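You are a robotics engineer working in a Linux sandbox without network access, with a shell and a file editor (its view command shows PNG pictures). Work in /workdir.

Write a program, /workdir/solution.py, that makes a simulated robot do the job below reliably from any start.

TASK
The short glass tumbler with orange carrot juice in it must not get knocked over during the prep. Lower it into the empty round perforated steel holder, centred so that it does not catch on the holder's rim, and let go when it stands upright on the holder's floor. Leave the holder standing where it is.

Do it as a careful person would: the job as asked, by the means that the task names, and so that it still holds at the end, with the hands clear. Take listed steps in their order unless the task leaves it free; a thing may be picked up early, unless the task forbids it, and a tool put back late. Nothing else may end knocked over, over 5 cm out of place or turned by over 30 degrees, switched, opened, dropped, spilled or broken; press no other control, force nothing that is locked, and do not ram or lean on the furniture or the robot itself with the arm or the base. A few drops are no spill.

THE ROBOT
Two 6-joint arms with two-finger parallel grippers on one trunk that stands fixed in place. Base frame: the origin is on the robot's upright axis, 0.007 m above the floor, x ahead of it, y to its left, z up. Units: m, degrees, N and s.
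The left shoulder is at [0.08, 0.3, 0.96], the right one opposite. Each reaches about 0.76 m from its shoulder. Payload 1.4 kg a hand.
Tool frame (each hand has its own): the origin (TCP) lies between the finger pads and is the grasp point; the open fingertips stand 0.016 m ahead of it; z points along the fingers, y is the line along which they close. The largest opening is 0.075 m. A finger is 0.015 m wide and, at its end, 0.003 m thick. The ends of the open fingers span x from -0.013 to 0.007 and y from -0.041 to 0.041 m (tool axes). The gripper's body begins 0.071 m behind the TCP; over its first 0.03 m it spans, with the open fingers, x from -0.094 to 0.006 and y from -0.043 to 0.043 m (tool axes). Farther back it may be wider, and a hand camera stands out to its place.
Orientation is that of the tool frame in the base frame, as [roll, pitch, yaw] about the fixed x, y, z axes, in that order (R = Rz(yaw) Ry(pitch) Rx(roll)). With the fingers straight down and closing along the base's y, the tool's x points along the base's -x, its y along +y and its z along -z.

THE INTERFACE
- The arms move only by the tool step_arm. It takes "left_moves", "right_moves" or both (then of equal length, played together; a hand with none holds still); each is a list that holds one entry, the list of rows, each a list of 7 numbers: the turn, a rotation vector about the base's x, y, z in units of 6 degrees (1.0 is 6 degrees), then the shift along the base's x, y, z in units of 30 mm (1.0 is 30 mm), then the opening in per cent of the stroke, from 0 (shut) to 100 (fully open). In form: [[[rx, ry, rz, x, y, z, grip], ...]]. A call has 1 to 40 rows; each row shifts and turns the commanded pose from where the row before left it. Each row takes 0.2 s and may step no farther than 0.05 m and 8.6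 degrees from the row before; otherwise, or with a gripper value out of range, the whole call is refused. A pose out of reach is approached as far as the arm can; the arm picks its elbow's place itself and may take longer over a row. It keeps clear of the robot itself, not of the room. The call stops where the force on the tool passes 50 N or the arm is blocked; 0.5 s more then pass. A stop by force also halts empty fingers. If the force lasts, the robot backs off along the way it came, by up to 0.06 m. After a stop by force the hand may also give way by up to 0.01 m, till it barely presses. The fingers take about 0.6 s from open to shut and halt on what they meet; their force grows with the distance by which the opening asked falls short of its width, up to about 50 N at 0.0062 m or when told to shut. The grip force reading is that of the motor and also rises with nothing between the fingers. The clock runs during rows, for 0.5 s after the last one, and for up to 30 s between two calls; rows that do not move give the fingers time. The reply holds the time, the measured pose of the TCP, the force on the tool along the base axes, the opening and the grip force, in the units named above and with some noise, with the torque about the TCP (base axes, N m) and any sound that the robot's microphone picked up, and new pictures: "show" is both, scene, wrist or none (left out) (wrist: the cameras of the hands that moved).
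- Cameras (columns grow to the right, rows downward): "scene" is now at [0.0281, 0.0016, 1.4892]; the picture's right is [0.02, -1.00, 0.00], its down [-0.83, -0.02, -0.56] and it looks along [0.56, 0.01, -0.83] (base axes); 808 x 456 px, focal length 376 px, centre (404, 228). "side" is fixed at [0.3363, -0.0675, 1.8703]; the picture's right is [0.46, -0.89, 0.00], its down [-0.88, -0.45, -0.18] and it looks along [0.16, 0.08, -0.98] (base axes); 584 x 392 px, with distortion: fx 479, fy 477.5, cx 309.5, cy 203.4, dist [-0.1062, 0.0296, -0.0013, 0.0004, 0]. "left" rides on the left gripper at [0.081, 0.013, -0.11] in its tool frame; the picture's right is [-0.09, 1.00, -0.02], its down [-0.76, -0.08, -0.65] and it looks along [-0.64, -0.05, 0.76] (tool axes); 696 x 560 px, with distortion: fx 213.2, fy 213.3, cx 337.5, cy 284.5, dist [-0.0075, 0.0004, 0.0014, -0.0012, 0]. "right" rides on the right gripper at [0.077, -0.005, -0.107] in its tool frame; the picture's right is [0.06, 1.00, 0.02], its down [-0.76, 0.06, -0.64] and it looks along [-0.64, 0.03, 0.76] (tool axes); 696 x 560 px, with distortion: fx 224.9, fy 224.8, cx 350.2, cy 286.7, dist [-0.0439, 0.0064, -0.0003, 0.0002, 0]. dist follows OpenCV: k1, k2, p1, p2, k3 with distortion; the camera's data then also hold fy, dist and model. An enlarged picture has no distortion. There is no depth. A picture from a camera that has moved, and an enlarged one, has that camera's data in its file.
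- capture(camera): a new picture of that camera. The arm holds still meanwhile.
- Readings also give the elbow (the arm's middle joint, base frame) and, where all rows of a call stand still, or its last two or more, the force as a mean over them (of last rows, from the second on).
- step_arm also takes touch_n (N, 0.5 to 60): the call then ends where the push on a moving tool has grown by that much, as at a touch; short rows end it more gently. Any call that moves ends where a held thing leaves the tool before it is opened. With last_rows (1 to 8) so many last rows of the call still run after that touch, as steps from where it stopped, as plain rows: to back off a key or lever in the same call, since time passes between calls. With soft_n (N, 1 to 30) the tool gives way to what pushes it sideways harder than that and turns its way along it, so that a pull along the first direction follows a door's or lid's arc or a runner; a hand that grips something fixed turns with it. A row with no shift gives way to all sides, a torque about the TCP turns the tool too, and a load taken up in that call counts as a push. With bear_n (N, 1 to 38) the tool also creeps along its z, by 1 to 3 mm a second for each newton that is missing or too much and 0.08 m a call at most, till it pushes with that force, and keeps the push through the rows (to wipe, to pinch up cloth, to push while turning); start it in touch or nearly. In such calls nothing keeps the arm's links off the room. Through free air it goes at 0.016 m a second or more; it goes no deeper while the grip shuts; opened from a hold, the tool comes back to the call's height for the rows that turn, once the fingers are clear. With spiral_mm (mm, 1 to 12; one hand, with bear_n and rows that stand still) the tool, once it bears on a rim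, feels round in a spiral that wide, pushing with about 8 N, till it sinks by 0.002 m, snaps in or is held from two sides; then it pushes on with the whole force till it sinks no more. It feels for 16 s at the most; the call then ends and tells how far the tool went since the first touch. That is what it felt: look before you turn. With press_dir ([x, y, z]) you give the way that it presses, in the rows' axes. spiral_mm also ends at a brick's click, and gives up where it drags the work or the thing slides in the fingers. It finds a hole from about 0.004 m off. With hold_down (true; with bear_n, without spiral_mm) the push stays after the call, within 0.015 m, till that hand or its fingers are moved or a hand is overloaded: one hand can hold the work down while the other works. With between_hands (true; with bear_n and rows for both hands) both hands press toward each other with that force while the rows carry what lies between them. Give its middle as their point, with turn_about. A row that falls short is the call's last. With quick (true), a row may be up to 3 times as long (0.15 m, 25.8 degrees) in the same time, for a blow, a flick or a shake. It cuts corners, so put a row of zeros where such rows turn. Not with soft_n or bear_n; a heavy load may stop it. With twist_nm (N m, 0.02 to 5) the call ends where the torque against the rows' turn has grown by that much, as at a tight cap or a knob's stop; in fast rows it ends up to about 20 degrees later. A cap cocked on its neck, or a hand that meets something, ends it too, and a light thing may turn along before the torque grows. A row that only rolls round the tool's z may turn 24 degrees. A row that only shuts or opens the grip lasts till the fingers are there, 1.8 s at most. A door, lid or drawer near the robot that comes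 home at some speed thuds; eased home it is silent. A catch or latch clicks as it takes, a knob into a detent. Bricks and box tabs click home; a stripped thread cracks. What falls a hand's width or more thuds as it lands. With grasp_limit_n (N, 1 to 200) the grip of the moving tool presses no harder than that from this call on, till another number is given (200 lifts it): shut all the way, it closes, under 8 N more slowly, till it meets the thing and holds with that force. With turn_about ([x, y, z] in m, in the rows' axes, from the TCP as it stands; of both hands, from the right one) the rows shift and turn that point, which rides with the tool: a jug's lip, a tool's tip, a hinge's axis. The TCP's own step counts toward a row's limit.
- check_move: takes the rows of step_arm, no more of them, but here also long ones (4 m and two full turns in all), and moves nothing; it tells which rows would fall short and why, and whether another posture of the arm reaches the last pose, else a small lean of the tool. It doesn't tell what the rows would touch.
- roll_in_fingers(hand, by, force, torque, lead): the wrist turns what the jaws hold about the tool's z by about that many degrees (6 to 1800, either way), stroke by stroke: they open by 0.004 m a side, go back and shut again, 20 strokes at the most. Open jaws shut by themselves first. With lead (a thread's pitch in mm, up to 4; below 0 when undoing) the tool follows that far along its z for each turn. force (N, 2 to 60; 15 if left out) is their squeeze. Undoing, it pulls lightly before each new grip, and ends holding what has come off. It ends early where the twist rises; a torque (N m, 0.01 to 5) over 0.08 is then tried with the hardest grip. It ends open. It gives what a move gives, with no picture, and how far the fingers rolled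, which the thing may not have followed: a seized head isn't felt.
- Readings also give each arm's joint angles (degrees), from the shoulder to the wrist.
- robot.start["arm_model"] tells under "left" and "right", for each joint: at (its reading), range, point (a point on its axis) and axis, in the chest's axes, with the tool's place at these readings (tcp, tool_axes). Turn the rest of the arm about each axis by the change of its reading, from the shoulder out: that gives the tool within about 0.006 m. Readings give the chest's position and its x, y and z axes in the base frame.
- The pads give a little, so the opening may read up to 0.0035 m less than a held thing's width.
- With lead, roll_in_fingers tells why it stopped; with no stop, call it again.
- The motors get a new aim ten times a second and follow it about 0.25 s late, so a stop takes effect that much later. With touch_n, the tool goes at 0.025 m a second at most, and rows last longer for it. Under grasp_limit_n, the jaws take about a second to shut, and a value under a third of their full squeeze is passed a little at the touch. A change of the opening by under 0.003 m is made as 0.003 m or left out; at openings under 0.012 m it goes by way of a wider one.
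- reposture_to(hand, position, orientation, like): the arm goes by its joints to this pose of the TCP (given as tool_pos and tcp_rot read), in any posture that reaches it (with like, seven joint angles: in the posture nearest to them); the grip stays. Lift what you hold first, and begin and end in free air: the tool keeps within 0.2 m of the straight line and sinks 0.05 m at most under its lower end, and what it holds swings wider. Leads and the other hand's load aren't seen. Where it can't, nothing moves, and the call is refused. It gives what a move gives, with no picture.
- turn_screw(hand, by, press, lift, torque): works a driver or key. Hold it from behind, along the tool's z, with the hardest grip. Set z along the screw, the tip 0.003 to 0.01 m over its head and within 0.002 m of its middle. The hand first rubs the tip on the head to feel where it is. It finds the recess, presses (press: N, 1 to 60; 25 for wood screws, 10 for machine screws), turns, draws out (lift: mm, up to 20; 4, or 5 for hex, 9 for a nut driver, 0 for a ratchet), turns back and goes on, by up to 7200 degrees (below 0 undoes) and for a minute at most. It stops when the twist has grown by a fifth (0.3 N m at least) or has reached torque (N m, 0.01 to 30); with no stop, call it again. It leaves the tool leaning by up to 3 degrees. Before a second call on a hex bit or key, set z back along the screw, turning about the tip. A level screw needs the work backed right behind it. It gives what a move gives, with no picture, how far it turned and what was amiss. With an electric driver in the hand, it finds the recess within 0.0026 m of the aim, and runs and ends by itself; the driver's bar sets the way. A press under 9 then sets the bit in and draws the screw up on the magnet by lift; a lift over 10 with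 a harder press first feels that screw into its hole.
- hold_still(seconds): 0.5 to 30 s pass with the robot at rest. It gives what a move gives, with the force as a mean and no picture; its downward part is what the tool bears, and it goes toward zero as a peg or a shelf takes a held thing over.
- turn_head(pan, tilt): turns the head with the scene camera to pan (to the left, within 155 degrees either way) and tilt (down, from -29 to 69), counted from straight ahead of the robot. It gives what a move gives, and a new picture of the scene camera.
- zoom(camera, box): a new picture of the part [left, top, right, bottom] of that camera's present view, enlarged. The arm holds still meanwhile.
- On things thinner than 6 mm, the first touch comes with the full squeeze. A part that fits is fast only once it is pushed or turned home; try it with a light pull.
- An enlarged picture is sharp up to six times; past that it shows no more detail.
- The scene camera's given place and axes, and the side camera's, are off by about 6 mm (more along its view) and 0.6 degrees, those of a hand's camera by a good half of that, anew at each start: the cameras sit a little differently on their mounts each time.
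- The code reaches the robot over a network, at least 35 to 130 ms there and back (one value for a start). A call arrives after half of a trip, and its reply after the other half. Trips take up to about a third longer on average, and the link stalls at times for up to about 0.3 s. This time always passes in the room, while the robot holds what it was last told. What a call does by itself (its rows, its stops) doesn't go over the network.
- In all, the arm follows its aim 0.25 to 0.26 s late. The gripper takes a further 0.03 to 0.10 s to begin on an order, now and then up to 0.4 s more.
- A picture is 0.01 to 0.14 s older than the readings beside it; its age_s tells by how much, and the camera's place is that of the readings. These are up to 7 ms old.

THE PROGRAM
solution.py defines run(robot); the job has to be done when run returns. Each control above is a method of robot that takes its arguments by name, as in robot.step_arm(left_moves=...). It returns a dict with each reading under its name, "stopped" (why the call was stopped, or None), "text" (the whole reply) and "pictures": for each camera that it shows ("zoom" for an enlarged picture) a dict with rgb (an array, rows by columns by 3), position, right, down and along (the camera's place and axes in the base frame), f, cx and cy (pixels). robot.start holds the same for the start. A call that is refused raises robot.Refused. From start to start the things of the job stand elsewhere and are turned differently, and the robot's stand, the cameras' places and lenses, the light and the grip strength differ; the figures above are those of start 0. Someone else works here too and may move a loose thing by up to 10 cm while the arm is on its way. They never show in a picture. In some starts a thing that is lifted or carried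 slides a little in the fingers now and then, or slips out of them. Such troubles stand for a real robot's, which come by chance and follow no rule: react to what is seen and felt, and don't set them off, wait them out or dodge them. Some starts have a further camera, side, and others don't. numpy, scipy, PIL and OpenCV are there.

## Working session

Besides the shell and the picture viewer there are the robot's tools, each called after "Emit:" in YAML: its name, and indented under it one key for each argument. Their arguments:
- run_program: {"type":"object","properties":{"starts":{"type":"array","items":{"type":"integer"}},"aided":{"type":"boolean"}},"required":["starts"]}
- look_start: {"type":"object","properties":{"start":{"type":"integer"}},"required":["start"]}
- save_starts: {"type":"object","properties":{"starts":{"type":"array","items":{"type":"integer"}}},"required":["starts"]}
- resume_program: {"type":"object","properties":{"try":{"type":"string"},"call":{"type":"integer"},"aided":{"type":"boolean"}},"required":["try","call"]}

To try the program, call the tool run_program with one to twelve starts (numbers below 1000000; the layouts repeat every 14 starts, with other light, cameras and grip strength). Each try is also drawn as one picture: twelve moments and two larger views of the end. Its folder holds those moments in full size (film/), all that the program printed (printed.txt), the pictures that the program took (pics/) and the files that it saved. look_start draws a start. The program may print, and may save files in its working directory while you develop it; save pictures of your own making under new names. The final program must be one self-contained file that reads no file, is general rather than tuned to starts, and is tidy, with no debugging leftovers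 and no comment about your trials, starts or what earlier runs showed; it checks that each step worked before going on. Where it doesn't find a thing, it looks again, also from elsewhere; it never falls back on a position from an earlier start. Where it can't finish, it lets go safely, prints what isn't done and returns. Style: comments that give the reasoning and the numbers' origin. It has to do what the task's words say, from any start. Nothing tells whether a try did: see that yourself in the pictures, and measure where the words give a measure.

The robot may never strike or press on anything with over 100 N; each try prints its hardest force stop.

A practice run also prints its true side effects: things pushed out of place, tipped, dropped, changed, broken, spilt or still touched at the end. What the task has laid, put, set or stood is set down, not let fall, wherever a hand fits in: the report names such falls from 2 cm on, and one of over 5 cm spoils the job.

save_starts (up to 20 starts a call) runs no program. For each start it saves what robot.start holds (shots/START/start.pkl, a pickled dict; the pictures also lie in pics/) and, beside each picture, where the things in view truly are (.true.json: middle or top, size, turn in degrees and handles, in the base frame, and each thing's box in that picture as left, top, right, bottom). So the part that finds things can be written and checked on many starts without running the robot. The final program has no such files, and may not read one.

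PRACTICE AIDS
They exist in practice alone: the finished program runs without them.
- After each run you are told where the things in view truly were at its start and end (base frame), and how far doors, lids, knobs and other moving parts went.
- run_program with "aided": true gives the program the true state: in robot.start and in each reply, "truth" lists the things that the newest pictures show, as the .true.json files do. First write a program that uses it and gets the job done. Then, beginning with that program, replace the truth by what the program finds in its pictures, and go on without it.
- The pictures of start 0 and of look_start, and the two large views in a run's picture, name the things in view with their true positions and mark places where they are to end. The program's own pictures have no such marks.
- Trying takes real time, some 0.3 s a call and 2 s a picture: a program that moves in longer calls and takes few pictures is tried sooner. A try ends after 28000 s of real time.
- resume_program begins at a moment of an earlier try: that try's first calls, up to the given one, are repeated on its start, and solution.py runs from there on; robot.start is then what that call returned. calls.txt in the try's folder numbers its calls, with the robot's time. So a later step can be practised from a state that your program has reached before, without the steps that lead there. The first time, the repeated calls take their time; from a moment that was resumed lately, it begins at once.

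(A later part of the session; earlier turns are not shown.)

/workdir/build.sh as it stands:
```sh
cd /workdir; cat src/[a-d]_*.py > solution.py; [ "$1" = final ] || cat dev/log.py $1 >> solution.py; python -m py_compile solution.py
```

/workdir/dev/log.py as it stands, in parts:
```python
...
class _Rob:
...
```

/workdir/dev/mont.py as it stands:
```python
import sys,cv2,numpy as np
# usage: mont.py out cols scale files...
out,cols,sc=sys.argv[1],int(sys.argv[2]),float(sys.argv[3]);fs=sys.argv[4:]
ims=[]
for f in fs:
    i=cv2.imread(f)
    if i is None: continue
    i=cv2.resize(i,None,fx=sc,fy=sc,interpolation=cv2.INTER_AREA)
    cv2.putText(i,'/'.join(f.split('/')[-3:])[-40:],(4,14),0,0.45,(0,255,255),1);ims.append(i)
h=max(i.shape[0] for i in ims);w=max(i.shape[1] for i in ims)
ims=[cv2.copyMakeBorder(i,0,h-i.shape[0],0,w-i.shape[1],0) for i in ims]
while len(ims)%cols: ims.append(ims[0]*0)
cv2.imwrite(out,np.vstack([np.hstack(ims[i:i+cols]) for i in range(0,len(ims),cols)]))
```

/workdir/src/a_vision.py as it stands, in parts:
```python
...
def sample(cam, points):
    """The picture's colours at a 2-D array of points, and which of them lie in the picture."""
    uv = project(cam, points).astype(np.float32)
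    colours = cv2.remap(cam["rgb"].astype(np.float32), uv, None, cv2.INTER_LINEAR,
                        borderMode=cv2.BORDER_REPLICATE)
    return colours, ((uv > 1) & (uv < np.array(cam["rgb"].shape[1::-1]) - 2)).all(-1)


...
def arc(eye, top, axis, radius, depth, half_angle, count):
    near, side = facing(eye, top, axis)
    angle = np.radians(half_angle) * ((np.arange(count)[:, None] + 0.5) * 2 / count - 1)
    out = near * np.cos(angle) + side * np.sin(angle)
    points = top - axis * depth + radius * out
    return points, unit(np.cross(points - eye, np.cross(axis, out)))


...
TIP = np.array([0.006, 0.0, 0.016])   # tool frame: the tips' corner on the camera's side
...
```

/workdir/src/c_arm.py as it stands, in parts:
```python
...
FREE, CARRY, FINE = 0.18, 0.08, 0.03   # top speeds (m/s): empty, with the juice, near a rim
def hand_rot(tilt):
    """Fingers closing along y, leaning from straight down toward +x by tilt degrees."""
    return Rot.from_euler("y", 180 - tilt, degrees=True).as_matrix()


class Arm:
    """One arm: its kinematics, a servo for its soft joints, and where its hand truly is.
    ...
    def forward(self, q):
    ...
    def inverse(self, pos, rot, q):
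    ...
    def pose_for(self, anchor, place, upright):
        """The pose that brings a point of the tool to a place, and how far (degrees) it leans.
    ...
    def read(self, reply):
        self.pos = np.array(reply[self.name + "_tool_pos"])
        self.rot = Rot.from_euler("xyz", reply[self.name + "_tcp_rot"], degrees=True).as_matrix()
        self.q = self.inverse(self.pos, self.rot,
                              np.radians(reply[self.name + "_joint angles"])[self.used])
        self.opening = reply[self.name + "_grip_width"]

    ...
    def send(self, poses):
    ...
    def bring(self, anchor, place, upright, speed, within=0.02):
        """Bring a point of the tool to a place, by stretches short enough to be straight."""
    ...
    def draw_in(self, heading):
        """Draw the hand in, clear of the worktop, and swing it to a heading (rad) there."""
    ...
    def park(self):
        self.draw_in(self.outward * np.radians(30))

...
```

```bash
cd /workdir && cat > dev/mv.py <<'E'
import pickle,sys,numpy as np
np.set_printoptions(suppress=True,precision=2,linewidth=220,sign=' ',floatmode='fixed')
M=pickle.load(open(sys.argv[1]+'/moves.pkl','rb'));d=np.degrees
for m in M[int(sys.argv[2]):int(sys.argv[3])]:
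    print('L' if m['loaded'] else '-','want',d(m['goal']-m['q0']),'got',d(m['q']-m['q0']),'off',d(m['goal']+m['lead']-m['q']))
E
python dev/mv.py runs/009_start3 5 32
```

```text
- want [ -5.90  32.74 -27.67   3.74   0.78  -0.77] got [ -6.39  32.76 -27.81   3.66   1.38  -1.46] off [-0.05  0.36 -0.45  0.17  0.06 -0.10]
- want [ -0.26  10.65  -0.73 -15.86  -2.06  -0.40] got [ -0.20  10.41  -1.02 -16.15  -2.52  -0.27] off [-0.11  0.61 -0.16 -0.63 -0.18 -0.23]
- want [-0.06  0.25  0.28  0.30  0.45 -0.13] got [ 0.14  0.32  1.16  0.71  0.59 -0.24] off [-0.01  0.54  0.17  0.05  0.38 -0.13]
- want [-0.20 -0.07 -0.87 -0.42 -0.14  0.10] got [-0.11 -0.04 -1.59 -1.07 -0.30  0.51] off [-0.20 -0.69 -0.32 -0.40 -0.16  0.07]
- want [-0.02 -1.47  7.93 -5.11 -0.21 -0.03] got [ 0.18 -1.41  8.28 -5.17 -0.19 -0.03] off [-0.10 -0.75  0.54 -0.34 -0.17 -0.23]
- want [ 0.09 -1.26  7.41 -6.47  0.21  0.19] got [ 0.31 -1.36  7.40 -6.25  0.38  0.25] off [ 0.18 -0.65  0.55 -0.56  0.36  0.00]
- want [-0.22  0.10  0.01 -0.22 -0.17 -0.07] got [-0.35  0.13 -0.13 -0.39 -0.19 -0.12] off [-0.29  0.52  0.09 -0.39 -0.32 -0.55]
- want [ 0.13 -0.03  0.14  0.17  0.02  0.05] got [ 0.31 -0.08  0.74  0.64  0.06 -0.09] off [ 0.13 -0.02 -0.05  0.24 -0.00 -0.11]
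- want [-0.09  0.08 -0.61 -0.27  0.10  0.15] got [-0.36  0.33 -1.93 -0.70  0.16  0.13] off [-0.20  0.27  0.07 -0.42  0.33  0.07]
- want [ 0.28 -0.25  1.32  0.44 -0.06  0.02] got [ 0.45 -0.30  2.06  1.06 -0.31 -0.22] off [ 0.23 -0.87  0.54  0.06 -0.12  0.01]
- want [-0.17  0.05 -0.73 -0.62  0.26  0.24] got [-0.30  0.03 -0.78 -1.46  0.59  0.18] off [-0.25 -0.25 -0.61 -0.20  0.25  0.13]
- want [-0.29 -0.05  0.19  0.58 -0.65 -0.20] got [-0.31  0.02  0.39  1.11 -0.68 -0.43] off [-0.22 -0.34  0.39  0.37 -0.42 -0.24]
- want [ 0.02 -0.07 -0.20 -0.53  0.03  0.23] got [ 0.02 -0.22 -1.30 -0.49 -0.14  0.28] off [ 0.08 -0.72  0.29 -0.76  0.10  0.30]
- want [ 0.00  0.15  1.10 -0.04  0.17 -0.05] got [ 0.07  0.09  2.10 -0.30  0.27  0.04] off [ 0.00  0.54  0.48  0.04  0.18 -0.10]
L want [ 0.02  1.28 -8.72  6.91  0.34 -0.32] got [ 0.10  2.66 -8.35  9.59  0.76 -0.62] off [ 0.00 -1.92 -1.96 -3.79 -0.73  0.33]
L want [-0.08 -1.39 -0.37 -2.68 -0.42  0.30] got [-0.31 -0.88 -0.52 -2.60 -0.60  0.28] off [ 0.01 -3.63 -1.81 -4.94 -1.25  0.95]
L want [ -1.79  11.33 -31.37  21.76  -3.27   1.09] got [ -1.61  10.38 -30.06  21.47  -2.64   0.64] off [-0.17 -1.47 -3.01 -3.33 -2.00  1.40]
L want [-0.37 -4.25 -2.74 -0.08 -0.97  0.60] got [-0.23 -4.12 -3.62  0.24 -1.18  0.97] off [-0.31 -2.80 -2.17 -5.21 -1.75  1.07]
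L want [-0.14 -0.14  0.88 -0.32  0.21 -0.37] got [-0.33 -0.54  2.03 -0.31  0.32 -0.78] off [-0.12 -2.40 -2.11 -5.20 -1.16  0.87]
L want [ 0.19  0.40 -1.14 -0.01 -0.11  0.40] got [ 0.46  0.67 -0.81 -0.11 -0.28  0.50] off [ 0.21 -1.47 -3.64 -4.53 -1.69  1.37]
L want [-6.21 -1.65  1.72  1.01  0.41 -0.27] got [-6.54 -1.14  1.03  1.96  0.98 -0.49] off [-0.06 -3.16 -1.74 -4.93 -1.56  0.97]
L want [-6.14 -0.92  0.65  0.05 -0.30  0.11] got [-5.97 -0.83  0.62  0.86 -0.62  0.50] off [-0.23 -3.24 -1.70 -5.30 -1.94  1.17]
L want [-6.62  0.89 -2.06  0.33  0.61 -0.44] got [-6.91  1.34 -3.03  1.46  0.52 -0.88] off [ 0.06 -2.50 -1.92 -5.08 -1.13  1.00]
L want [ 0.29 -0.46  0.97 -1.13  0.09  0.44] got [ 0.71 -1.47  2.71 -1.41  0.23  0.80] off [ 0.24 -2.69 -2.46 -4.77 -1.26  1.24]
L want [-0.42  1.01 -1.74  0.27 -0.13 -0.36] got [-0.71  1.43 -3.64  2.05 -0.48 -0.48] off [-0.07 -1.90 -1.76 -5.46 -1.61  0.77]
L want [-0.62 -1.01  4.36 -4.34 -1.69  0.51] got [-0.53 -1.10  4.14 -3.11 -1.42  0.61] off [-0.15 -3.01 -0.34 -6.19 -1.96  1.32]
L want [-0.09  0.08  0.22 -1.22 -0.27 -0.10] got [-0.13  1.15 -0.20  0.06 -0.29 -0.10] off [-0.11 -2.88  0.09 -6.25 -1.94  0.72]
```

```bash
cd /workdir && cat > dev/x_servo.py <<'E'
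def run(robot):
    robot=_Rob(robot);out=[]
    for name in('left','right'):
        a=Arm(robot,name);a.draw_in(0.0)
        a.bring(TIP,a.base+[0.44,-a.outward*0.15,1.12],hand_rot(45),FREE)
        q0=a.q.copy();rng=np.random.default_rng(1);cur=a.lead.copy()
        seq=[np.ones(6)*k for k in(1.5,1.5,1.5,1.2,.9,.6,.3,0,-.3,-.6,-.9,-1.2,-.9,-.6,-.3,0,.3,.6,.9)]
        seq=[s*[1,1,-1,1,1,1] for s in seq]+[rng.uniform(-1.6,1.6,6) for _ in range(12)]
        for s in seq:
            s=np.radians(s);a.send([a.forward(q0+cur+(s-cur)*min(1,k/3))[:2] for k in range(1,5)]);cur=s
            out.append((name,np.degrees(s),np.array(_T['r'][name+'_joint angles'])[a.used]-np.degrees(q0),np.degrees(a.q-q0),a.pos,_T['r'][name+'_tcp_rot']))
        a.lead=cur;a.park()
    pickle.dump(out,open('servo.pkl','wb'))
E
sh build.sh dev/x_servo.py
```

```text
(no output)
```

Emit:
run_program:
  starts: [3,0,9]
  aided: true

```text
start 3: the program ran to its end; ended at 117 s after 73 calls; force stops 0; side effects: none; picture: runs/010_start3/film.png
truly, at the start (base frame, m): tumbler middle [0.448, -0.003, 0.965], turned 153.0 degrees; cutlery holder top [0.513, 0.154, 0.922], turned -116.0 degrees; cooking spray can middle [0.5, 0.357, 1.018], turned -117.0 degrees; grey spray cap middle [0.5, 0.357, 1.106], turned -117.0 degrees; steel cutlery holder middle [0.513, 0.154, 0.972], turned -116.0 degrees; marker pen middle [0.348, -0.694, 0.928], turned -66.0 degrees; tongs middle [0.691, 0.389, 0.934], turned -75.0 degrees; spinach leaf middle [0.635, -0.293, 1.001], turned -119.0 degrees; kale sprig middle [0.641, -0.316, 0.985], turned -84.0 degrees
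truly, at the end (base frame, m): tumbler middle [0.448, -0.003, 0.965], turned 153.0 degrees; cutlery holder top [0.513, 0.154, 0.922], turned -116.0 degrees; grey spray cap middle [0.5, 0.357, 1.106], turned -117.0 degrees; cooking spray can middle [0.5, 0.357, 1.018], turned -117.0 degrees; marker pen middle [0.348, -0.694, 0.928], turned -66.0 degrees; spinach leaf middle [0.635, -0.293, 1.001], turned -119.0 degrees; kale sprig middle [0.641, -0.316, 0.985], turned -84.0 degrees; steel cutlery holder middle [0.513, 0.154, 0.972], turned -116.0 degrees; kale sprig middle [0.678, -0.314, 1.011], turned 167.0 degrees; spinach leaf middle [0.655, -0.241, 0.998], turned -133.0 degrees; carrot chunk middle [0.663, -0.245, 0.985], turned -116.0 degrees; spinach leaf middle [0.675, -0.526, 0.922], turned 83.0 degrees

start 0: the program ran to its end; ended at 114 s after 74 calls; force stops 0; side effects: none; picture: runs/010_start0/film.png
truly, at the start (base frame, m): tumbler middle [0.546, -0.18, 0.949], turned -161.0 degrees; cutlery holder top [0.595, 0.172, 0.906], turned -146.0 degrees; steel cutlery holder middle [0.595, 0.172, 0.956], turned -146.0 degrees; tea towel middle [0.551, 0.541, 0.906], its own corners [[0.432, 0.378, 0.904], [0.436, 0.38, 0.906], [0.435, 0.386, 0.907], [0.436, 0.391, 0.909]], 26% lying open; second prep counter cupboard door middle [0.411, -0.358, 0.509], turned to 0.0 degrees (shut 0.0, open 94.0); spinach leaf middle [0.69, -0.444, 0.981], turned -127.0 degrees; carrot chunk middle [0.699, -0.447, 0.968], turned -112.0 degrees; spinach leaf middle [0.673, -0.497, 0.985], turned -115.0 degrees; apple piece middle [0.73, -0.286, 0.992], turned -101.0 degrees; kale sprig middle [0.731, -0.365, 0.977], turned -76.0 degrees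; kale sprig middle [0.681, -0.519, 0.969], turned -80.0 degrees
truly, at the end (base frame, m): tumbler middle [0.546, -0.18, 0.949], turned -161.0 degrees; cutlery holder top [0.595, 0.172, 0.906], turned -146.0 degrees; tea towel middle [0.551, 0.541, 0.906], its own corners [[0.432, 0.378, 0.904], [0.436, 0.38, 0.906], [0.435, 0.386, 0.907], [0.436, 0.391, 0.909]], 26% lying open; spinach leaf middle [0.673, -0.497, 0.985], turned -115.0 degrees; spinach leaf middle [0.69, -0.444, 0.981], turned -127.0 degrees; kale sprig middle [0.681, -0.519, 0.969], turned -80.0 degrees; carrot chunk middle [0.699, -0.447, 0.968], turned -112.0 degrees
truly, parts that move: second prep counter cupboard door turns from 0 (shut) to 94 (open) degrees: 0 at the start, 0 to 0 on the way, 0 at the end

start 9: the program ran to its end; ended at 113 s after 74 calls; force stops 0; side effects: none; picture: runs/010_start9/film.png
truly, at the start (base frame, m): tumbler middle [0.628, -0.109, 0.955], turned -132.0 degrees; cutlery holder top [0.609, 0.107, 0.911], turned 14.0 degrees; steel cutlery holder middle [0.609, 0.107, 0.962], turned 14.0 degrees; tea towel middle [0.649, 0.549, 0.912], its own corners [[0.55, 0.372, 0.91], [0.554, 0.374, 0.912], [0.553, 0.381, 0.913], [0.552, 0.386, 0.915]], 26% lying open; pulp cup middle [0.796, 0.179, 0.966], turned -143.0 degrees; second prep counter cupboard door middle [0.619, -0.361, 0.514], turned to 0.0 degrees (shut 0.0, open 94.0)
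truly, at the end (base frame, m): tumbler middle [0.628, -0.109, 0.955], turned -132.0 degrees; cutlery holder top [0.609, 0.107, 0.911], turned 14.0 degrees; tea towel middle [0.649, 0.549, 0.912], its own corners [[0.55, 0.372, 0.91], [0.554, 0.374, 0.912], [0.553, 0.381, 0.913], [0.552, 0.386, 0.915]], 26% lying open
truly, parts that move: second prep counter cupboard door turns from 0 (shut) to 94 (open) degrees: 0 at the start, 0 to 0 on the way, 0 at the end
```

```bash
cd /workdir && cat > dev/sv.py <<'E'
import pickle,glob,numpy as np
np.set_printoptions(suppress=True,precision=2,linewidth=220,sign=' ',floatmode='fixed')
for i,f in enumerate(sorted(glob.glob('runs/*/servo.pkl'))[::-1]):
    o=pickle.load(open(f,'rb'))
    if i==1:
        for r in o[:22]: print(r[1][:3],'J',r[2],'IK',r[3],np.round(r[4]*1e3,1),r[5])
    for nm in('left','right'):
        C=np.array([r[1] for r in o if r[0]==nm]);Q=np.array([r[2] for r in o if r[0]==nm]);dq=np.diff(Q,axis=0);off=(C-Q)[1:]
        P=np.where(dq>.22,off,np.nan);M=np.where(dq<-.22,off,np.nan)
        print(f[5:15],nm,'lag',(np.nanmean(P,0)-np.nanmean(M,0))/2,'bias',(np.nanmean(P,0)+np.nanmean(M,0))/2,'sd',(np.nanstd(P,0)+np.nanstd(M,0))/2)
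E
python dev/sv.py
```

```text
010_start9 left lag [ 0.19  0.50  0.15  0.13  0.28  0.26] bias [ 0.08 -0.16 -0.06 -0.05  0.06  0.05] sd [ 0.09  0.21  0.31  0.24  0.15  0.14]
010_start9 right lag [ 0.20  0.44  0.04  0.12  0.27  0.19] bias [-0.01 -0.27  0.22 -0.18 -0.02  0.01] sd [ 0.09  0.17  0.26  0.27  0.14  0.08]
[ 1.50  1.50 -1.50] J [ 1.23  1.29 -1.52  1.54  0.81  1.21] IK [ 1.26  1.25 -1.48  1.53  0.83  1.22] [  489.10   144.80  1131.80] [-179.2, 43.2, 162.0]
[ 1.50  1.50 -1.50] J [ 1.23  1.29 -1.52  1.54  0.81  1.21] IK [ 1.26  1.25 -1.48  1.53  0.83  1.22] [  489.10   144.80  1131.80] [-179.2, 43.2, 162.0]
[ 1.50  1.50 -1.50] J [ 1.23  1.29 -1.52  1.54  0.81  1.21] IK [ 1.26  1.25 -1.48  1.53  0.83  1.22] [  489.10   144.80  1131.80] [-179.2, 43.2, 162.0]
[ 1.20  1.20 -1.20] J [ 1.23  1.19 -1.42  1.44  1.01  1.11] IK [ 1.19  1.18 -1.37  1.40  0.92  1.09] [  489.50   145.60  1132.00] [-179.4, 43.3, 161.9]
[ 0.90  0.90 -0.90] J [ 1.03  1.19 -1.42  1.44  0.91  1.11] IK [ 1.03  1.18 -1.40  1.42  0.95  1.12] [  489.90   146.90  1132.10] [-179.4, 43.3, 162.1]
[ 0.60  0.60 -0.60] J [ 0.83  1.09 -0.92  0.94  0.91  1.11] IK [ 0.85  1.05 -0.81  0.87  0.79  1.06] [  491.00   147.60  1130.80] [-179.3, 43.4, 162.2]
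[ 0.30  0.30 -0.30] J [ 0.43  1.09 -0.92  0.84  0.41  0.61] IK [ 0.45  1.10 -0.89  0.89  0.41  0.55] [  492.00   149.90  1130.80] [-179.4, 43.4, 161.9]
[ 0.00  0.00 -0.00] J [ 0.23  0.69 -0.32  0.44  0.41  0.51] IK [ 0.26  0.55 -0.12  0.26  0.35  0.48] [  492.00   151.40  1131.70] [-179.4, 43.8, 162.0]
[-0.30 -0.30  0.30] J [-0.07  0.49 -0.32  0.24  0.01  0.11] IK [-0.07  0.60 -0.43  0.33  0.09  0.10] [  493.00   153.30  1133.10] [-179.5, 44.0, 161.8]
[-0.60 -0.60  0.60] J [-0.47 -0.01  0.28 -0.16 -0.29 -0.29] IK [-0.45 -0.06  0.30 -0.15 -0.24 -0.25] [  492.50   155.90  1134.70] [-179.5, 44.4, 161.7]
[-0.90 -0.90  0.90] J [-0.77 -0.01  0.28 -0.26 -0.69 -0.69] IK [-0.78 -0.07  0.33 -0.25 -0.62 -0.63] [  493.40   157.60  1134.90] [-179.5, 44.5, 161.5]
[-1.20 -1.20  1.20] J [-0.97 -0.01  0.28 -0.16 -0.89 -0.79] IK [-0.98 -0.02  0.26 -0.23 -0.83 -0.84] [  493.90   158.60  1134.90] [-179.5, 44.5, 161.4]
[-0.90 -0.90  0.90] J [-0.87 -0.01  0.28 -0.26 -0.79 -0.79] IK [-0.87 -0.12  0.44 -0.40 -0.82 -0.84] [  493.70   157.80  1135.00] [-179.5, 44.6, 161.3]
[-0.60 -0.60  0.60] J [-0.77 -0.21  0.58 -0.36 -0.79 -0.79] IK [-0.77 -0.31  0.69 -0.47 -0.82 -0.83] [  492.80   157.20  1135.00] [-179.5, 44.6, 161.2]
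[-0.30 -0.30  0.30] J [-0.47 -0.21  0.58 -0.06 -0.49 -0.49] IK [-0.45 -0.18  0.52 -0.04 -0.45 -0.46] [  491.40   155.80  1134.00] [-179.5, 44.2, 161.4]
[ 0.00  0.00 -0.00] J [-0.17 -0.21  0.28 -0.16 -0.39 -0.29] IK [-0.17 -0.30  0.42 -0.22 -0.26 -0.27] [  491.20   154.00  1136.00] [-179.5, 44.6, 161.4]
[ 0.30  0.30 -0.30] J [ 0.03 -0.11 -0.12  0.44 -0.09  0.11] IK [ 0.07 -0.06 -0.07  0.44 -0.05  0.05] [  489.80   152.80  1135.70] [-179.4, 44.2, 161.6]
[ 0.60  0.60 -0.60] J [ 0.43  0.09 -0.32  0.44  0.21  0.31] IK [ 0.39  0.14 -0.36  0.43  0.18  0.28] [  490.10   150.50  1136.00] [-179.4, 44.3, 161.6]
[ 0.90  0.90 -0.90] J [ 0.73  0.09 -0.32  0.44  0.51  0.61] IK [ 0.72  0.11 -0.31  0.50  0.54  0.66] [  489.10   148.90  1135.70] [-179.4, 44.2, 161.8]
[ 0.04  1.44 -1.14] J [ 0.43  0.99 -1.02  1.44  0.11  0.21] IK [ 0.45  0.90 -0.82  1.32  0.13  0.26] [  489.70   150.10  1130.90] [-179.4, 43.1, 161.5]
[ 1.05 -0.29  0.16] J [ 0.83  0.29 -0.12 -1.16  0.41  0.11] IK [ 0.81  0.31 -0.09 -1.12  0.45  0.14] [  494.60   146.40  1136.70] [-179.8, 45.4, 161.0]
[-0.54  0.92 -0.63] J [-0.37  0.39 -0.22 -0.36 -0.59  0.11] IK [-0.39  0.34 -0.10 -0.44 -0.62  0.08] [  494.60   153.30  1134.90] [-178.8, 44.7, 162.1]
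010_start3 left lag [ 0.19  0.54  0.18  0.17  0.29  0.31] bias [-0.02 -0.12  0.05 -0.09 -0.04 -0.08] sd [ 0.05  0.15  0.10  0.19  0.20  0.09]
010_start3 right lag [ 0.22  0.46 -0.01  0.21  0.29  0.27] bias [ 0.03  0.13 -0.34  0.07 -0.02  0.05] sd [ 0.08  0.18  0.34  0.33  0.14  0.08]
010_start0 left lag [ 0.20  0.66 -0.02  0.21  0.29  0.27] bias [ 0.05 -0.03  0.05 -0.21 -0.08 -0.06] sd [ 0.07  0.19  0.44  0.37  0.14  0.12]
010_start0 right lag [ 0.26  0.56  0.05  0.23  0.29  0.28] bias [ 0.03 -0.08  0.10 -0.13 -0.03 -0.07] sd [ 0.10  0.26  0.37  0.33  0.15  0.14]
```

```bash
cd /workdir && cat > dev/sv2.py <<'E'
import pickle,glob,numpy as np,sys
from scipy.optimize import least_squares
exec(''.join(open(f).read() for f in sorted(glob.glob('src/[a-c]_*.py'))))
np.set_printoptions(suppress=True,precision=2,linewidth=220,sign=' ',floatmode='fixed')
class R: start=pickle.load(open('shots/3/start.pkl','rb'))
A={n:Arm(R,n) for n in('left','right')};d=np.degrees
def jac(a,q):
    p,r,ax,pv=a.forward(q);return np.c_[np.cross(ax,p-pv),0.1*ax].T*17.45
if len(sys.argv)==1:
  for f in sorted(glob.glob('runs/*/servo.pkl')):
    o=pickle.load(open(f,'rb'))
    for nm,a in A.items():
        q=a.inverse(*a.pose_for(TIP,a.base+[0.44,-a.outward*0.15,1.12],hand_rot(45))[:2],a.q);J=jac(a,q)
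        C=np.array([r[1] for r in o if r[0]==nm])[18:];Q=np.array([r[3] for r in o if r[0]==nm])[18:]
        res=lambda x:((np.clip(Q[:-1],C[1:]-x[6:]-x[:6],C[1:]-x[6:]+x[:6])-Q[1:])@J.T)
        r=least_squares(lambda x:res(x).ravel(),np.r_[[.3]*6,[0]*6]);print(f[5:15],nm,r.x[:6],r.x[6:],res(r.x).std(0))
for f in sys.argv[1:]:
    M=pickle.load(open(f+'/moves.pkl','rb'))
    for nm in A:
      for L in(False,True):
        m=[x for x in M if x['arm']==nm and x['loaded']==L and not x['touch'] and x['q'][2]<1.6 and abs(x['lead']).max()>0]
        if len(m)<8: continue
        Q0,Q,C=[d(np.array([x[k] for x in m])) for k in('q0','q','goal')];C=C+d([x['lead'] for x in m]);J=np.array([jac(A[nm],x['q']) for x in m]);T=np.array([x['tau'] for x in m]) if L else 1
        res=lambda x:np.einsum('nij,nj->ni',J,np.clip(Q0,C-x[6:]*T-x[:6],C-x[6:]*T+x[:6])-Q)
        r=least_squares(lambda x:res(x).ravel(),np.r_[[.3]*6,np.array([0,5,6,30,30,30])*L],loss='soft_l1');print(f[5:],nm[0],'L' if L else '-',len(m),'lag',r.x[:6],'b',r.x[6:],'err',np.median(abs(res(r.x)),0)[:3]*1.5)
E
python dev/sv2.py; python dev/sv2.py runs/009_start3; tail -75 runs/009_start3/log.txt | grep -v '^mv' | cut -c1-230
```

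```text
010_start0 left [ 0.15  0.72  0.37  0.37  0.19  0.24] [-0.02 -0.21  0.21 -0.26 -0.18 -0.04] [ 0.95  0.43  1.64  0.22  0.46  0.24]
010_start0 right [ 0.23  0.66  0.18  0.20  0.25  0.33] [-0.06  0.12 -0.43  0.19 -0.23 -0.24] [ 0.70  0.81  1.42  0.31  0.57  0.16]
010_start3 left [ 0.14  0.59  0.24  0.10  0.31  0.48] [-0.02 -0.17  0.06 -0.06 -0.05 -0.02] [ 0.66  0.60  1.22  0.22  0.40  0.32]
010_start3 right [ 0.21  0.50  0.15  0.21  0.22  0.31] [-0.01  0.23 -0.64  0.24 -0.11  0.04] [ 0.68  0.77  0.78  0.33  0.32  0.18]
010_start9 left [ 0.16  0.54  0.22  0.22  0.23  0.34] [ 0.09 -0.31  0.25 -0.28  0.11 -0.08] [ 0.83  0.82  1.02  0.25  0.45  0.31]
010_start9 right [ 0.18  0.63  0.24  0.23  0.24  0.27] [-0.06 -0.23  0.26 -0.20 -0.08  0.06] [ 0.80  0.60  0.84  0.28  0.35  0.24]
009_start3 l - 95 lag [ 0.16  0.58  0.33  0.23  0.18  0.19] b [ 0.11 -0.31  0.02 -0.05  0.10  0.00] err [ 0.90  0.94  1.77]
009_start3 l L 116 lag [ 0.13  0.61  0.27  0.28  0.24  0.24] b [-647.91    6.34    4.73   47.48   39.54   39.26] err [ 1.53  1.42  2.54]
  f073_sight_both_holder S sc 0.55 seen 0.78 d [-1.6 -0.6  1.4] da [0.5 0.4]
  f074_sight_held_glass W sc 0.42 seen 1.00 d [-0.1 -1.1  0.7] da [-1.7 -3. ]
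  f075_sight_both_glass S sc 0.38 seen 0.96 d [ 0.4  1.2 -3.5] da [-0.6 -6.7]
  f076_sight_both_holder W sc 0.58 seen 0.74 d [ 0.3 -3.4  6.3] da [-1.3  2. ]
## sight_both shift [-8.4 -4.7  9.4] skew [ 1.9 -1.7] depth 19.8 lat -41.0 est g-h [-11.6   5.2 120.5] tilt 14.9 True  | T g-h [-15.   9. 106.] tilt 3 g [0.498, 0.163, 1.078] h [0.513, 0.154]
  f077_sight_both_holder S sc 0.57 seen 0.79 d [-1.9 -0.3  1.7] da [-0.1  0.4]
  f078_sight_held_glass W sc 0.40 seen 1.00 d [ 0.9 -0.7 -1.1] da [0.5 0.5]
  f079_sight_both_glass S sc 0.37 seen 1.00 d [-7.  -2.1  3.5] da [ 2.4 -3. ]
  f080_sight_both_holder W sc 0.57 seen 0.75 d [-2.8  2.   4.7] da [-1.  0.]
## sight_both shift [-5.3 -6.2  5.6] skew [ 1.7 -1.3] depth 18.1 lat -41.4 est g-h [ -5.5   2.  105.6] tilt 12.3 True  | T g-h [-13.   7.  96.] tilt 2 g [0.5, 0.161, 1.068] h [0.513, 0.154]
  f081_sight_both_holder S sc 0.55 seen 0.83 d [-1.5 -0.7  1.1] da [0.  0.6]
  f082_sight_held_glass W sc 0.41 seen 1.00 d [-0.4  0.1  0.5] da [-0.3 -0.9]
  f083_sight_both_glass S sc 0.38 seen 1.00 d [-4.6  1.5  2.8] da [ 3.4 -2.8]
  f084_sight_both_holder W sc 0.61 seen 0.74 d [-1.1 -1.4  0.8] da [-0.4  0.1]
## sight_both shift [-7.1 -2.6  5.4] skew [ 1.4 -1.4] depth 19.4 lat -41.4 est g-h [-11.6   5.  108. ] tilt 11.9 True  | T g-h [-18.   8.  99.] tilt 1 g [0.495, 0.162, 1.071] h [0.513, 0.154]
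  f085_sight_both_holder S sc 0.65 seen 0.79 d [-0.4 -0.2  0.8] da [-0.4  0.1]
  f086_sight_held_glass W sc 0.38 seen 1.00 d [ 5.1  3.9 -3.9] da [5.8 6.1]
  f087_sight_both_glass S sc 0.40 seen 0.94 d [-2.  -2.   0.6] da [ 3.7 -2.7]
  f088_sight_both_holder W sc 0.64 seen 0.74 d [-2.6  2.1  1.4] da [-0.7  0.3]
## sight_both shift [-6.5 -3.2  4.4] skew [ 1.9 -0.7] depth 19.4 lat -41.4 est g-h [-3.3  0.2 69.9] tilt 6.5 True  | T g-h [-9.  3. 61.] tilt 6 g [0.504, 0.157, 1.033] h [0.513, 0.154]
  f089_sight_both_holder S sc 0.66 seen 0.79 d [-1.6 -0.4  1.1] da [-0.4 -0.1]
  f090_sight_held_glass W sc 0.41 seen 0.90 d [-1.   1.7 -1.2] da [3.  2.2]
  f091_sight_both_glass S sc 0.47 seen 0.81 d [-0.4 -0.6 -3.4] da [ 7.9 -3.3]
  f092_sight_both_holder W sc 0.66 seen 0.74 d [-3.1  0.5  0.1] da [ 0.5 -0.4]
## sight_both shift [-3.8 -3.   1.4] skew [3.3 1.2] depth 16.4 lat -39.9 est g-h [-0.9 -4.1 50.3] tilt 2.0 True  | T g-h [-5. -2. 47.] tilt 8 g [0.508, 0.152, 1.019] h [0.513, 0.154]
  f093_sight_both_holder S sc 0.66 seen 0.82 d [-1.3 -0.3  1.3] da [-0.5  0. ]
  f094_sight_held_glass W sc 0.50 seen 0.71 d [ 0.5  1.9 -9.1] da [11.3 -5.4]
  f095_sight_both_glass S sc 0.60 seen 0.72 d [-1.2 -4.   6.2] da [-4.8  2.1]
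  f096_sight_both_holder W sc 0.66 seen 0.76 d [-0.2  3.3 -3.5] da [ 2.3 -1.7]
## sight_both shift [-3.9 -6.4  4.8] skew [ 1.8 -1.2] depth 8.9 lat -37.5 est g-h [-4.4 -2.7 21.3] tilt 9.6 True  | T g-h [-3. -4. 22.] tilt 7 g [0.51, 0.15, 0.994] h [0.513, 0.154]
  f097_sight_both_holder S sc 0.69 seen 0.88 d [-1.  -0.4  1. ] da [-0.6 -0.1]
  f098_sight_held_glass W sc 0.47 seen 0.60 d [0.1 0.2 0.9] da [-0.9  0.5]
  f099_sight_both_glass S sc 0.63 seen 0.69 d [-1.8 -0.   2.9] da [-1.9  0.3]
  f100_sight_both_holder W sc 0.55 seen 1.00 d [ 1.4 -1.3 -0.6] da [-0.2  0. ]
## sight_both shift [-4.  -5.8  5.2] skew [ 1.7 -1.3] depth 8.9 lat -37.5 est g-h [-1.2 -0.3 10.4] tilt 0.0 True  | T g-h [ 0. -1. 12.] tilt 2 g [0.513, 0.153, 0.984] h [0.513, 0.154]
  f101_sight_both_holder S sc 0.68 seen 0.85 d [-1.1 -0.4  1.2] da [-0.5 -0.1]
  f102_sight_held_glass W sc 0.45 seen 0.42 d [ 4.9 -4.1 -1.8] da [-3.3  2.8]
  f103_sight_both_glass S sc 0.65 seen 0.65 d [-0.3 -0.   0.3] da [-2.3  1.4]
  f104_sight_both_holder W sc 0.54 seen 1.00 d [ 1.4 -0.6  0. ] da [-0.2  0. ]
## sight_both shift [-4.3 -5.9  5. ] skew [ 1.6 -1.3] depth 8.9 lat -37.5 est g-h [-0.3 -2.  -0.1] tilt 0.1 True  | T g-h [ 1. -3.  1.] tilt 2 g [0.514, 0.151, 0.973] h [0.513, 0.154]
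## stand shift [-4.3 -5.9  5. ] skew [ 1.6 -1.3] depth 8.9 lat -37.5 est g-h [-6.2  1.  -5.7] tilt 1.1   | T g-h [-5. -1. -2.] tilt 1 g [0.508, 0.153, 0.97] h [0.513, 0.154]
## let_go shift [-4.3 -5.9  5. ] skew [ 1.6 -1.3]   | T g-h [-4. -2. -3.] tilt 0 g [0.508, 0.154, 0.969] h [0.512, 0.156]
  f105_glass_in_holder_holder S sc 0.70 seen 1.00 d [-1.8  1.3  1.3] da [-0.4 -0. ]
  f106_glass_in_holder_glass S sc 0.67 seen 0.61 d [-3.7 -2.   0. ] da [-0.2 -0.4]
## glass_in_holder  True  | T g-h [-4. -2. -3.] tilt 0 g [0.508, 0.154, 0.969] h [0.512, 0.156]
```

```bash
cd /workdir && python dev/mont.py my/m0.png 4 0.6 runs/009_start3/f0{10,11,13,14,15,16,74,75,82,90,94,95}_*.jpg; grep -v '^mv' runs/009_start3/log.txt | grep '##' | sed -n 10,45p | grep -v sight_glass | cut -c1-200
```

```text
## stand shift [-3.9 -5.8  5. ] skew [ 2.  -1.8] depth 16.2 lat -37.1 est g-h [ -65.7 -154.5   -7.6] tilt 0.7   | T g-h [ -65. -157.   -6.] tilt 1 g [0.448, -0.003, 0.966] h [0.513, 0.154]
## let_go shift [-3.9 -5.8  5. ] skew [ 2.  -1.8]   | T g-h [ -65. -157.   -7.] tilt 0 g [0.448, -0.003, 0.965] h [0.513, 0.154]
## back_off shift [-3.9 -5.8  5. ] skew [ 2.  -1.8]   | T g-h [ -65. -157.   -7.] tilt 0 g [0.448, -0.003, 0.965] h [0.513, 0.154]
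## plan left None glass [ 444.    -6.1 1017.4] holder [ 509.6  150.1 1030.8]   | T g-h [ -65. -157.   -7.] tilt 0 g [0.448, -0.003, 0.965] h [0.513, 0.154]
## take shift [-6.  -7.5  7.2] skew [-0.5 -2.3] depth 17.1 lat -37.1 est g-h [ -63.3 -153.    12.9] tilt 5.0   | T g-h [ -62. -151.   10.] tilt 6 g [0.451, 0.003, 0.982] h [0.513, 0.154]
## sight_both shift [-5.8 -6.6  6.8] skew [ 1.7 -1.1] depth 16.6 lat -37.4 est g-h [ -5.7   5.2 121.2] tilt 4.6 True  | T g-h [ -4.   5. 122.] tilt 5 g [0.509, 0.159, 1.094] h [0.513, 0.154]
## sight_both shift [-3.5 -3.5  3.2] skew [ 0.8 -1.3] depth 13.7 lat -37.9 est g-h [ 2.   1.3 99.8] tilt 3.2 True  | T g-h [  3.   0. 108.] tilt 3 g [0.516, 0.154, 1.08] h [0.513, 0.154]
## stand shift [-3.3 -4.   5.9] skew [-1. -5.] depth 14.9 lat -37.5 est g-h [ -64.8 -154.6   -7.9] tilt 0.8   | T g-h [ -66. -158.   -5.] tilt 3 g [0.447, -0.004, 0.967] h [0.513, 0.154]
## let_go shift [-3.3 -4.   5.9] skew [-1. -5.]   | T g-h [ -66. -159.   -7.] tilt 0 g [0.447, -0.005, 0.965] h [0.513, 0.154]
## back_off shift [-3.3 -4.   5.9] skew [-1. -5.]   | T g-h [ -66. -159.   -7.] tilt 0 g [0.447, -0.005, 0.965] h [0.513, 0.154]
## plan left None glass [ 443.7   -8.8 1017.4] holder [ 509.7  150.2 1030.8]   | T g-h [ -66. -159.   -7.] tilt 0 g [0.447, -0.005, 0.965] h [0.513, 0.154]
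## take shift [-4.4 -6.1  7.3] skew [-0.4 -2.4] depth 17.3 lat -36.8 est g-h [ -62.8 -152.5   13.6] tilt 4.7   | T g-h [ -64. -154.   10.] tilt 5 g [0.449, 0.0, 0.982] h [0.513, 0.154]
## sight_both shift [-7.1 -5.   9.3] skew [ 1.1 -2.1] depth 11.4 lat -37.5 est g-h [-10.8   4.8 123.7] tilt 4.1 True  | T g-h [ -8.   3. 126.] tilt 7 g [0.505, 0.157, 1.098] h [0.513, 0.154]
## sight_both shift [-6.6 -2.9  9.4] skew [ 1.  -2.3] depth 10.7 lat -37.5 est g-h [ -0.7  -0.1 105.5] tilt 0.2 True  | T g-h [  2.  -2. 108.] tilt 5 g [0.515, 0.152, 1.08] h [0.513, 0.154]
## stand shift [-4.2 -8.8  3.8] skew [ 2.5 -1.9] depth 13.6 lat -36.4 est g-h [ -67.1 -157.7   -3.1] tilt 0.4   | T g-h [ -67. -160.   -7.] tilt 0 g [0.446, -0.006, 0.965] h [0.513, 0.154]
## let_go shift [-4.2 -8.8  3.8] skew [ 2.5 -1.9]   | T g-h [ -67. -160.   -7.] tilt 0 g [0.446, -0.006, 0.965] h [0.513, 0.154]
## back_off shift [-4.2 -8.8  3.8] skew [ 2.5 -1.9]   | T g-h [ -67. -160.   -7.] tilt 0 g [0.446, -0.006, 0.965] h [0.513, 0.154]
## plan left None glass [ 441.7   -9.6 1018.2] holder [ 510.1  150.3 1030.4]   | T g-h [ -67. -160.   -7.] tilt 0 g [0.446, -0.006, 0.965] h [0.513, 0.154]
## take shift [-5.2 -6.1  7.6] skew [-0.3 -2.2] depth 15.7 lat -37.2 est g-h [ -64.  -158.5   13.2] tilt 5.7   | T g-h [ -63. -158.   10.] tilt 6 g [0.45, -0.004, 0.982] h [0.513, 0.154]
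```

View /workdir/my/m0.png

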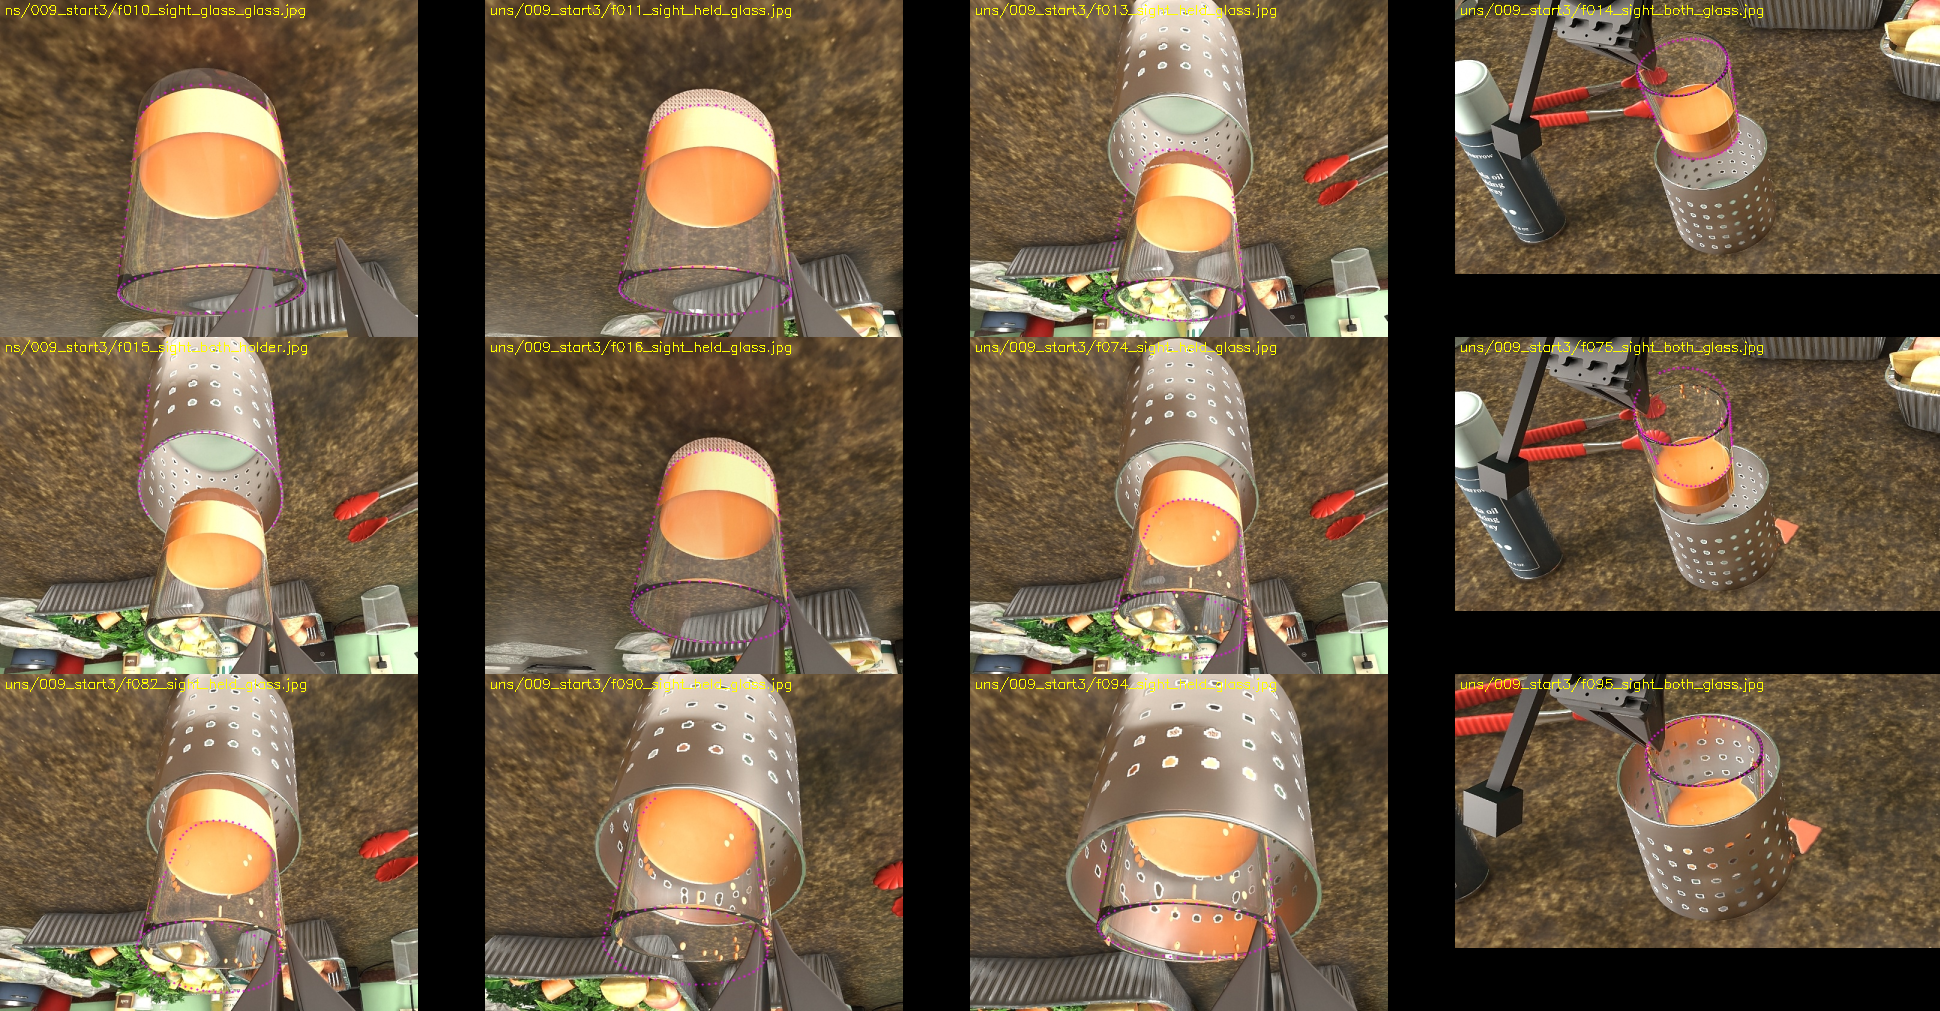

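```bash
cd /workdir && grep -n -B9 -A3 'w 0\.[0-9]' runs/009_start3/log.txt | head -16 | cut -c1-200; cat > dev/t_wall.py <<'E'
import pickle,glob
exec(open('src/a_vision.py').read())
ims=[]
def load(f):
    d=pickle.load(open(f,'rb'))
    if 'cam' in d: c=d['cam'];c['rgb']=cv2.imdecode(c['rgb'],1);return c,d['fit'][0],d['fit'][1]
    return d,d['fit'][1],d['fit'][2]
for f in sorted(glob.glob('runs/006*/w0[148]_*.pkl'))+[glob.glob('runs/009_start3/f0%02d*.pkl'%i)[0] for i in(4,10,11)]:
    c,o,a=load(f)
    P=np.array([arc(c['position'],o,a,0.0394-0.0615*d,d,80,150)[0] for d in np.arange(0.04,0.1,0.0001)])
    im=(255*(sample(c,P)[0][:,:,::-1]/255)**.8).astype(np.uint8).copy()
    for k in range(0,600,50): im[k,::10]=(255,255,0)
    ims.append(im)
cv2.imwrite('my/p.png',np.hstack(ims))
E
python dev/t_wall.py
```

```text
273-mv l - [ 463   23 1019] tilt 38 miss [-1.2 -1.9 -1.8] w 30.6
274-mv l - [ 463   23 1019] tilt 38 miss [ 1.4  1.7 -2. ] w 30.6
275-mv l - [ 463   23 1019] tilt 38 miss [-0.6  0.2  0.3] w 30.6
276-  f062_sight_glass_glass W sc 0.47 seen 1.00 d [0.5 0.4 0.4] da [-0.1 -0. ]
277-## sight_glass shift [-5.2 -6.1  7.6] skew [-0.3 -2.2]   | T g-h [ -67. -160.   -7.] tilt 0 g [0.446, -0.006, 0.965] h [0.513, 0.154]
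278-mv l L [ 463   23 1044] tilt 38 miss [ -9.2   7.  -16.9] w 3.8
279-mv l L [ 463   23 1044] tilt 38 miss [-0.7 -1.9 -3.2] w 3.8
280-  f063_sight_held_glass W sc 0.42 seen 1.00 d [ 1.7  0.4 -3.4] da [-4.6 -2.9]
281-## take shift [-5.2 -6.1  7.6] skew [-0.3 -2.2] depth 15.7 lat -37.2 est g-h [ -64.  -158.5   13.2] tilt 5.7   | T g-h [ -63. -158.   10.] tilt 6 g [0.45, -0.004, 0.982] h [0.513, 0.154]
282:mv l L [ 468   27 1092] tilt 37 miss [ 9.3 -9.5 31.1] w 0.0
283-## back_off shift [-5.2 -6.1  7.6] skew [-0.3 -2.2]   | T g-h [ -56. -173.   -7.] tilt 0 g [0.457, -0.019, 0.965] h [0.513, 0.154]
284:mv l - [ 287  146 1146] tilt 40 miss [ 3.7 -0.2 15.2] w 0.0
285:mv l - [ 297  437 1146] tilt 40 miss [3.5 0.1 1.6] w 0.0
286-  f064_find_holder S sc 0.63 seen 1.00 d [-14.5  -8.5  15. ] da [-0.5 -0.1]
287-  f065_find_glass S sc 0.54 seen 1.00 d [-10.9   2.   18.6] da [-0.3 -0.6]
288-## plan left None glass [ 451.1  -22.  1019.6] holder [ 510.5  150.5 1030. ]   | T g-h [ -56. -173.   -7.] tilt 0 g [0.457, -0.019, 0.965] h [0.513, 0.154]
```

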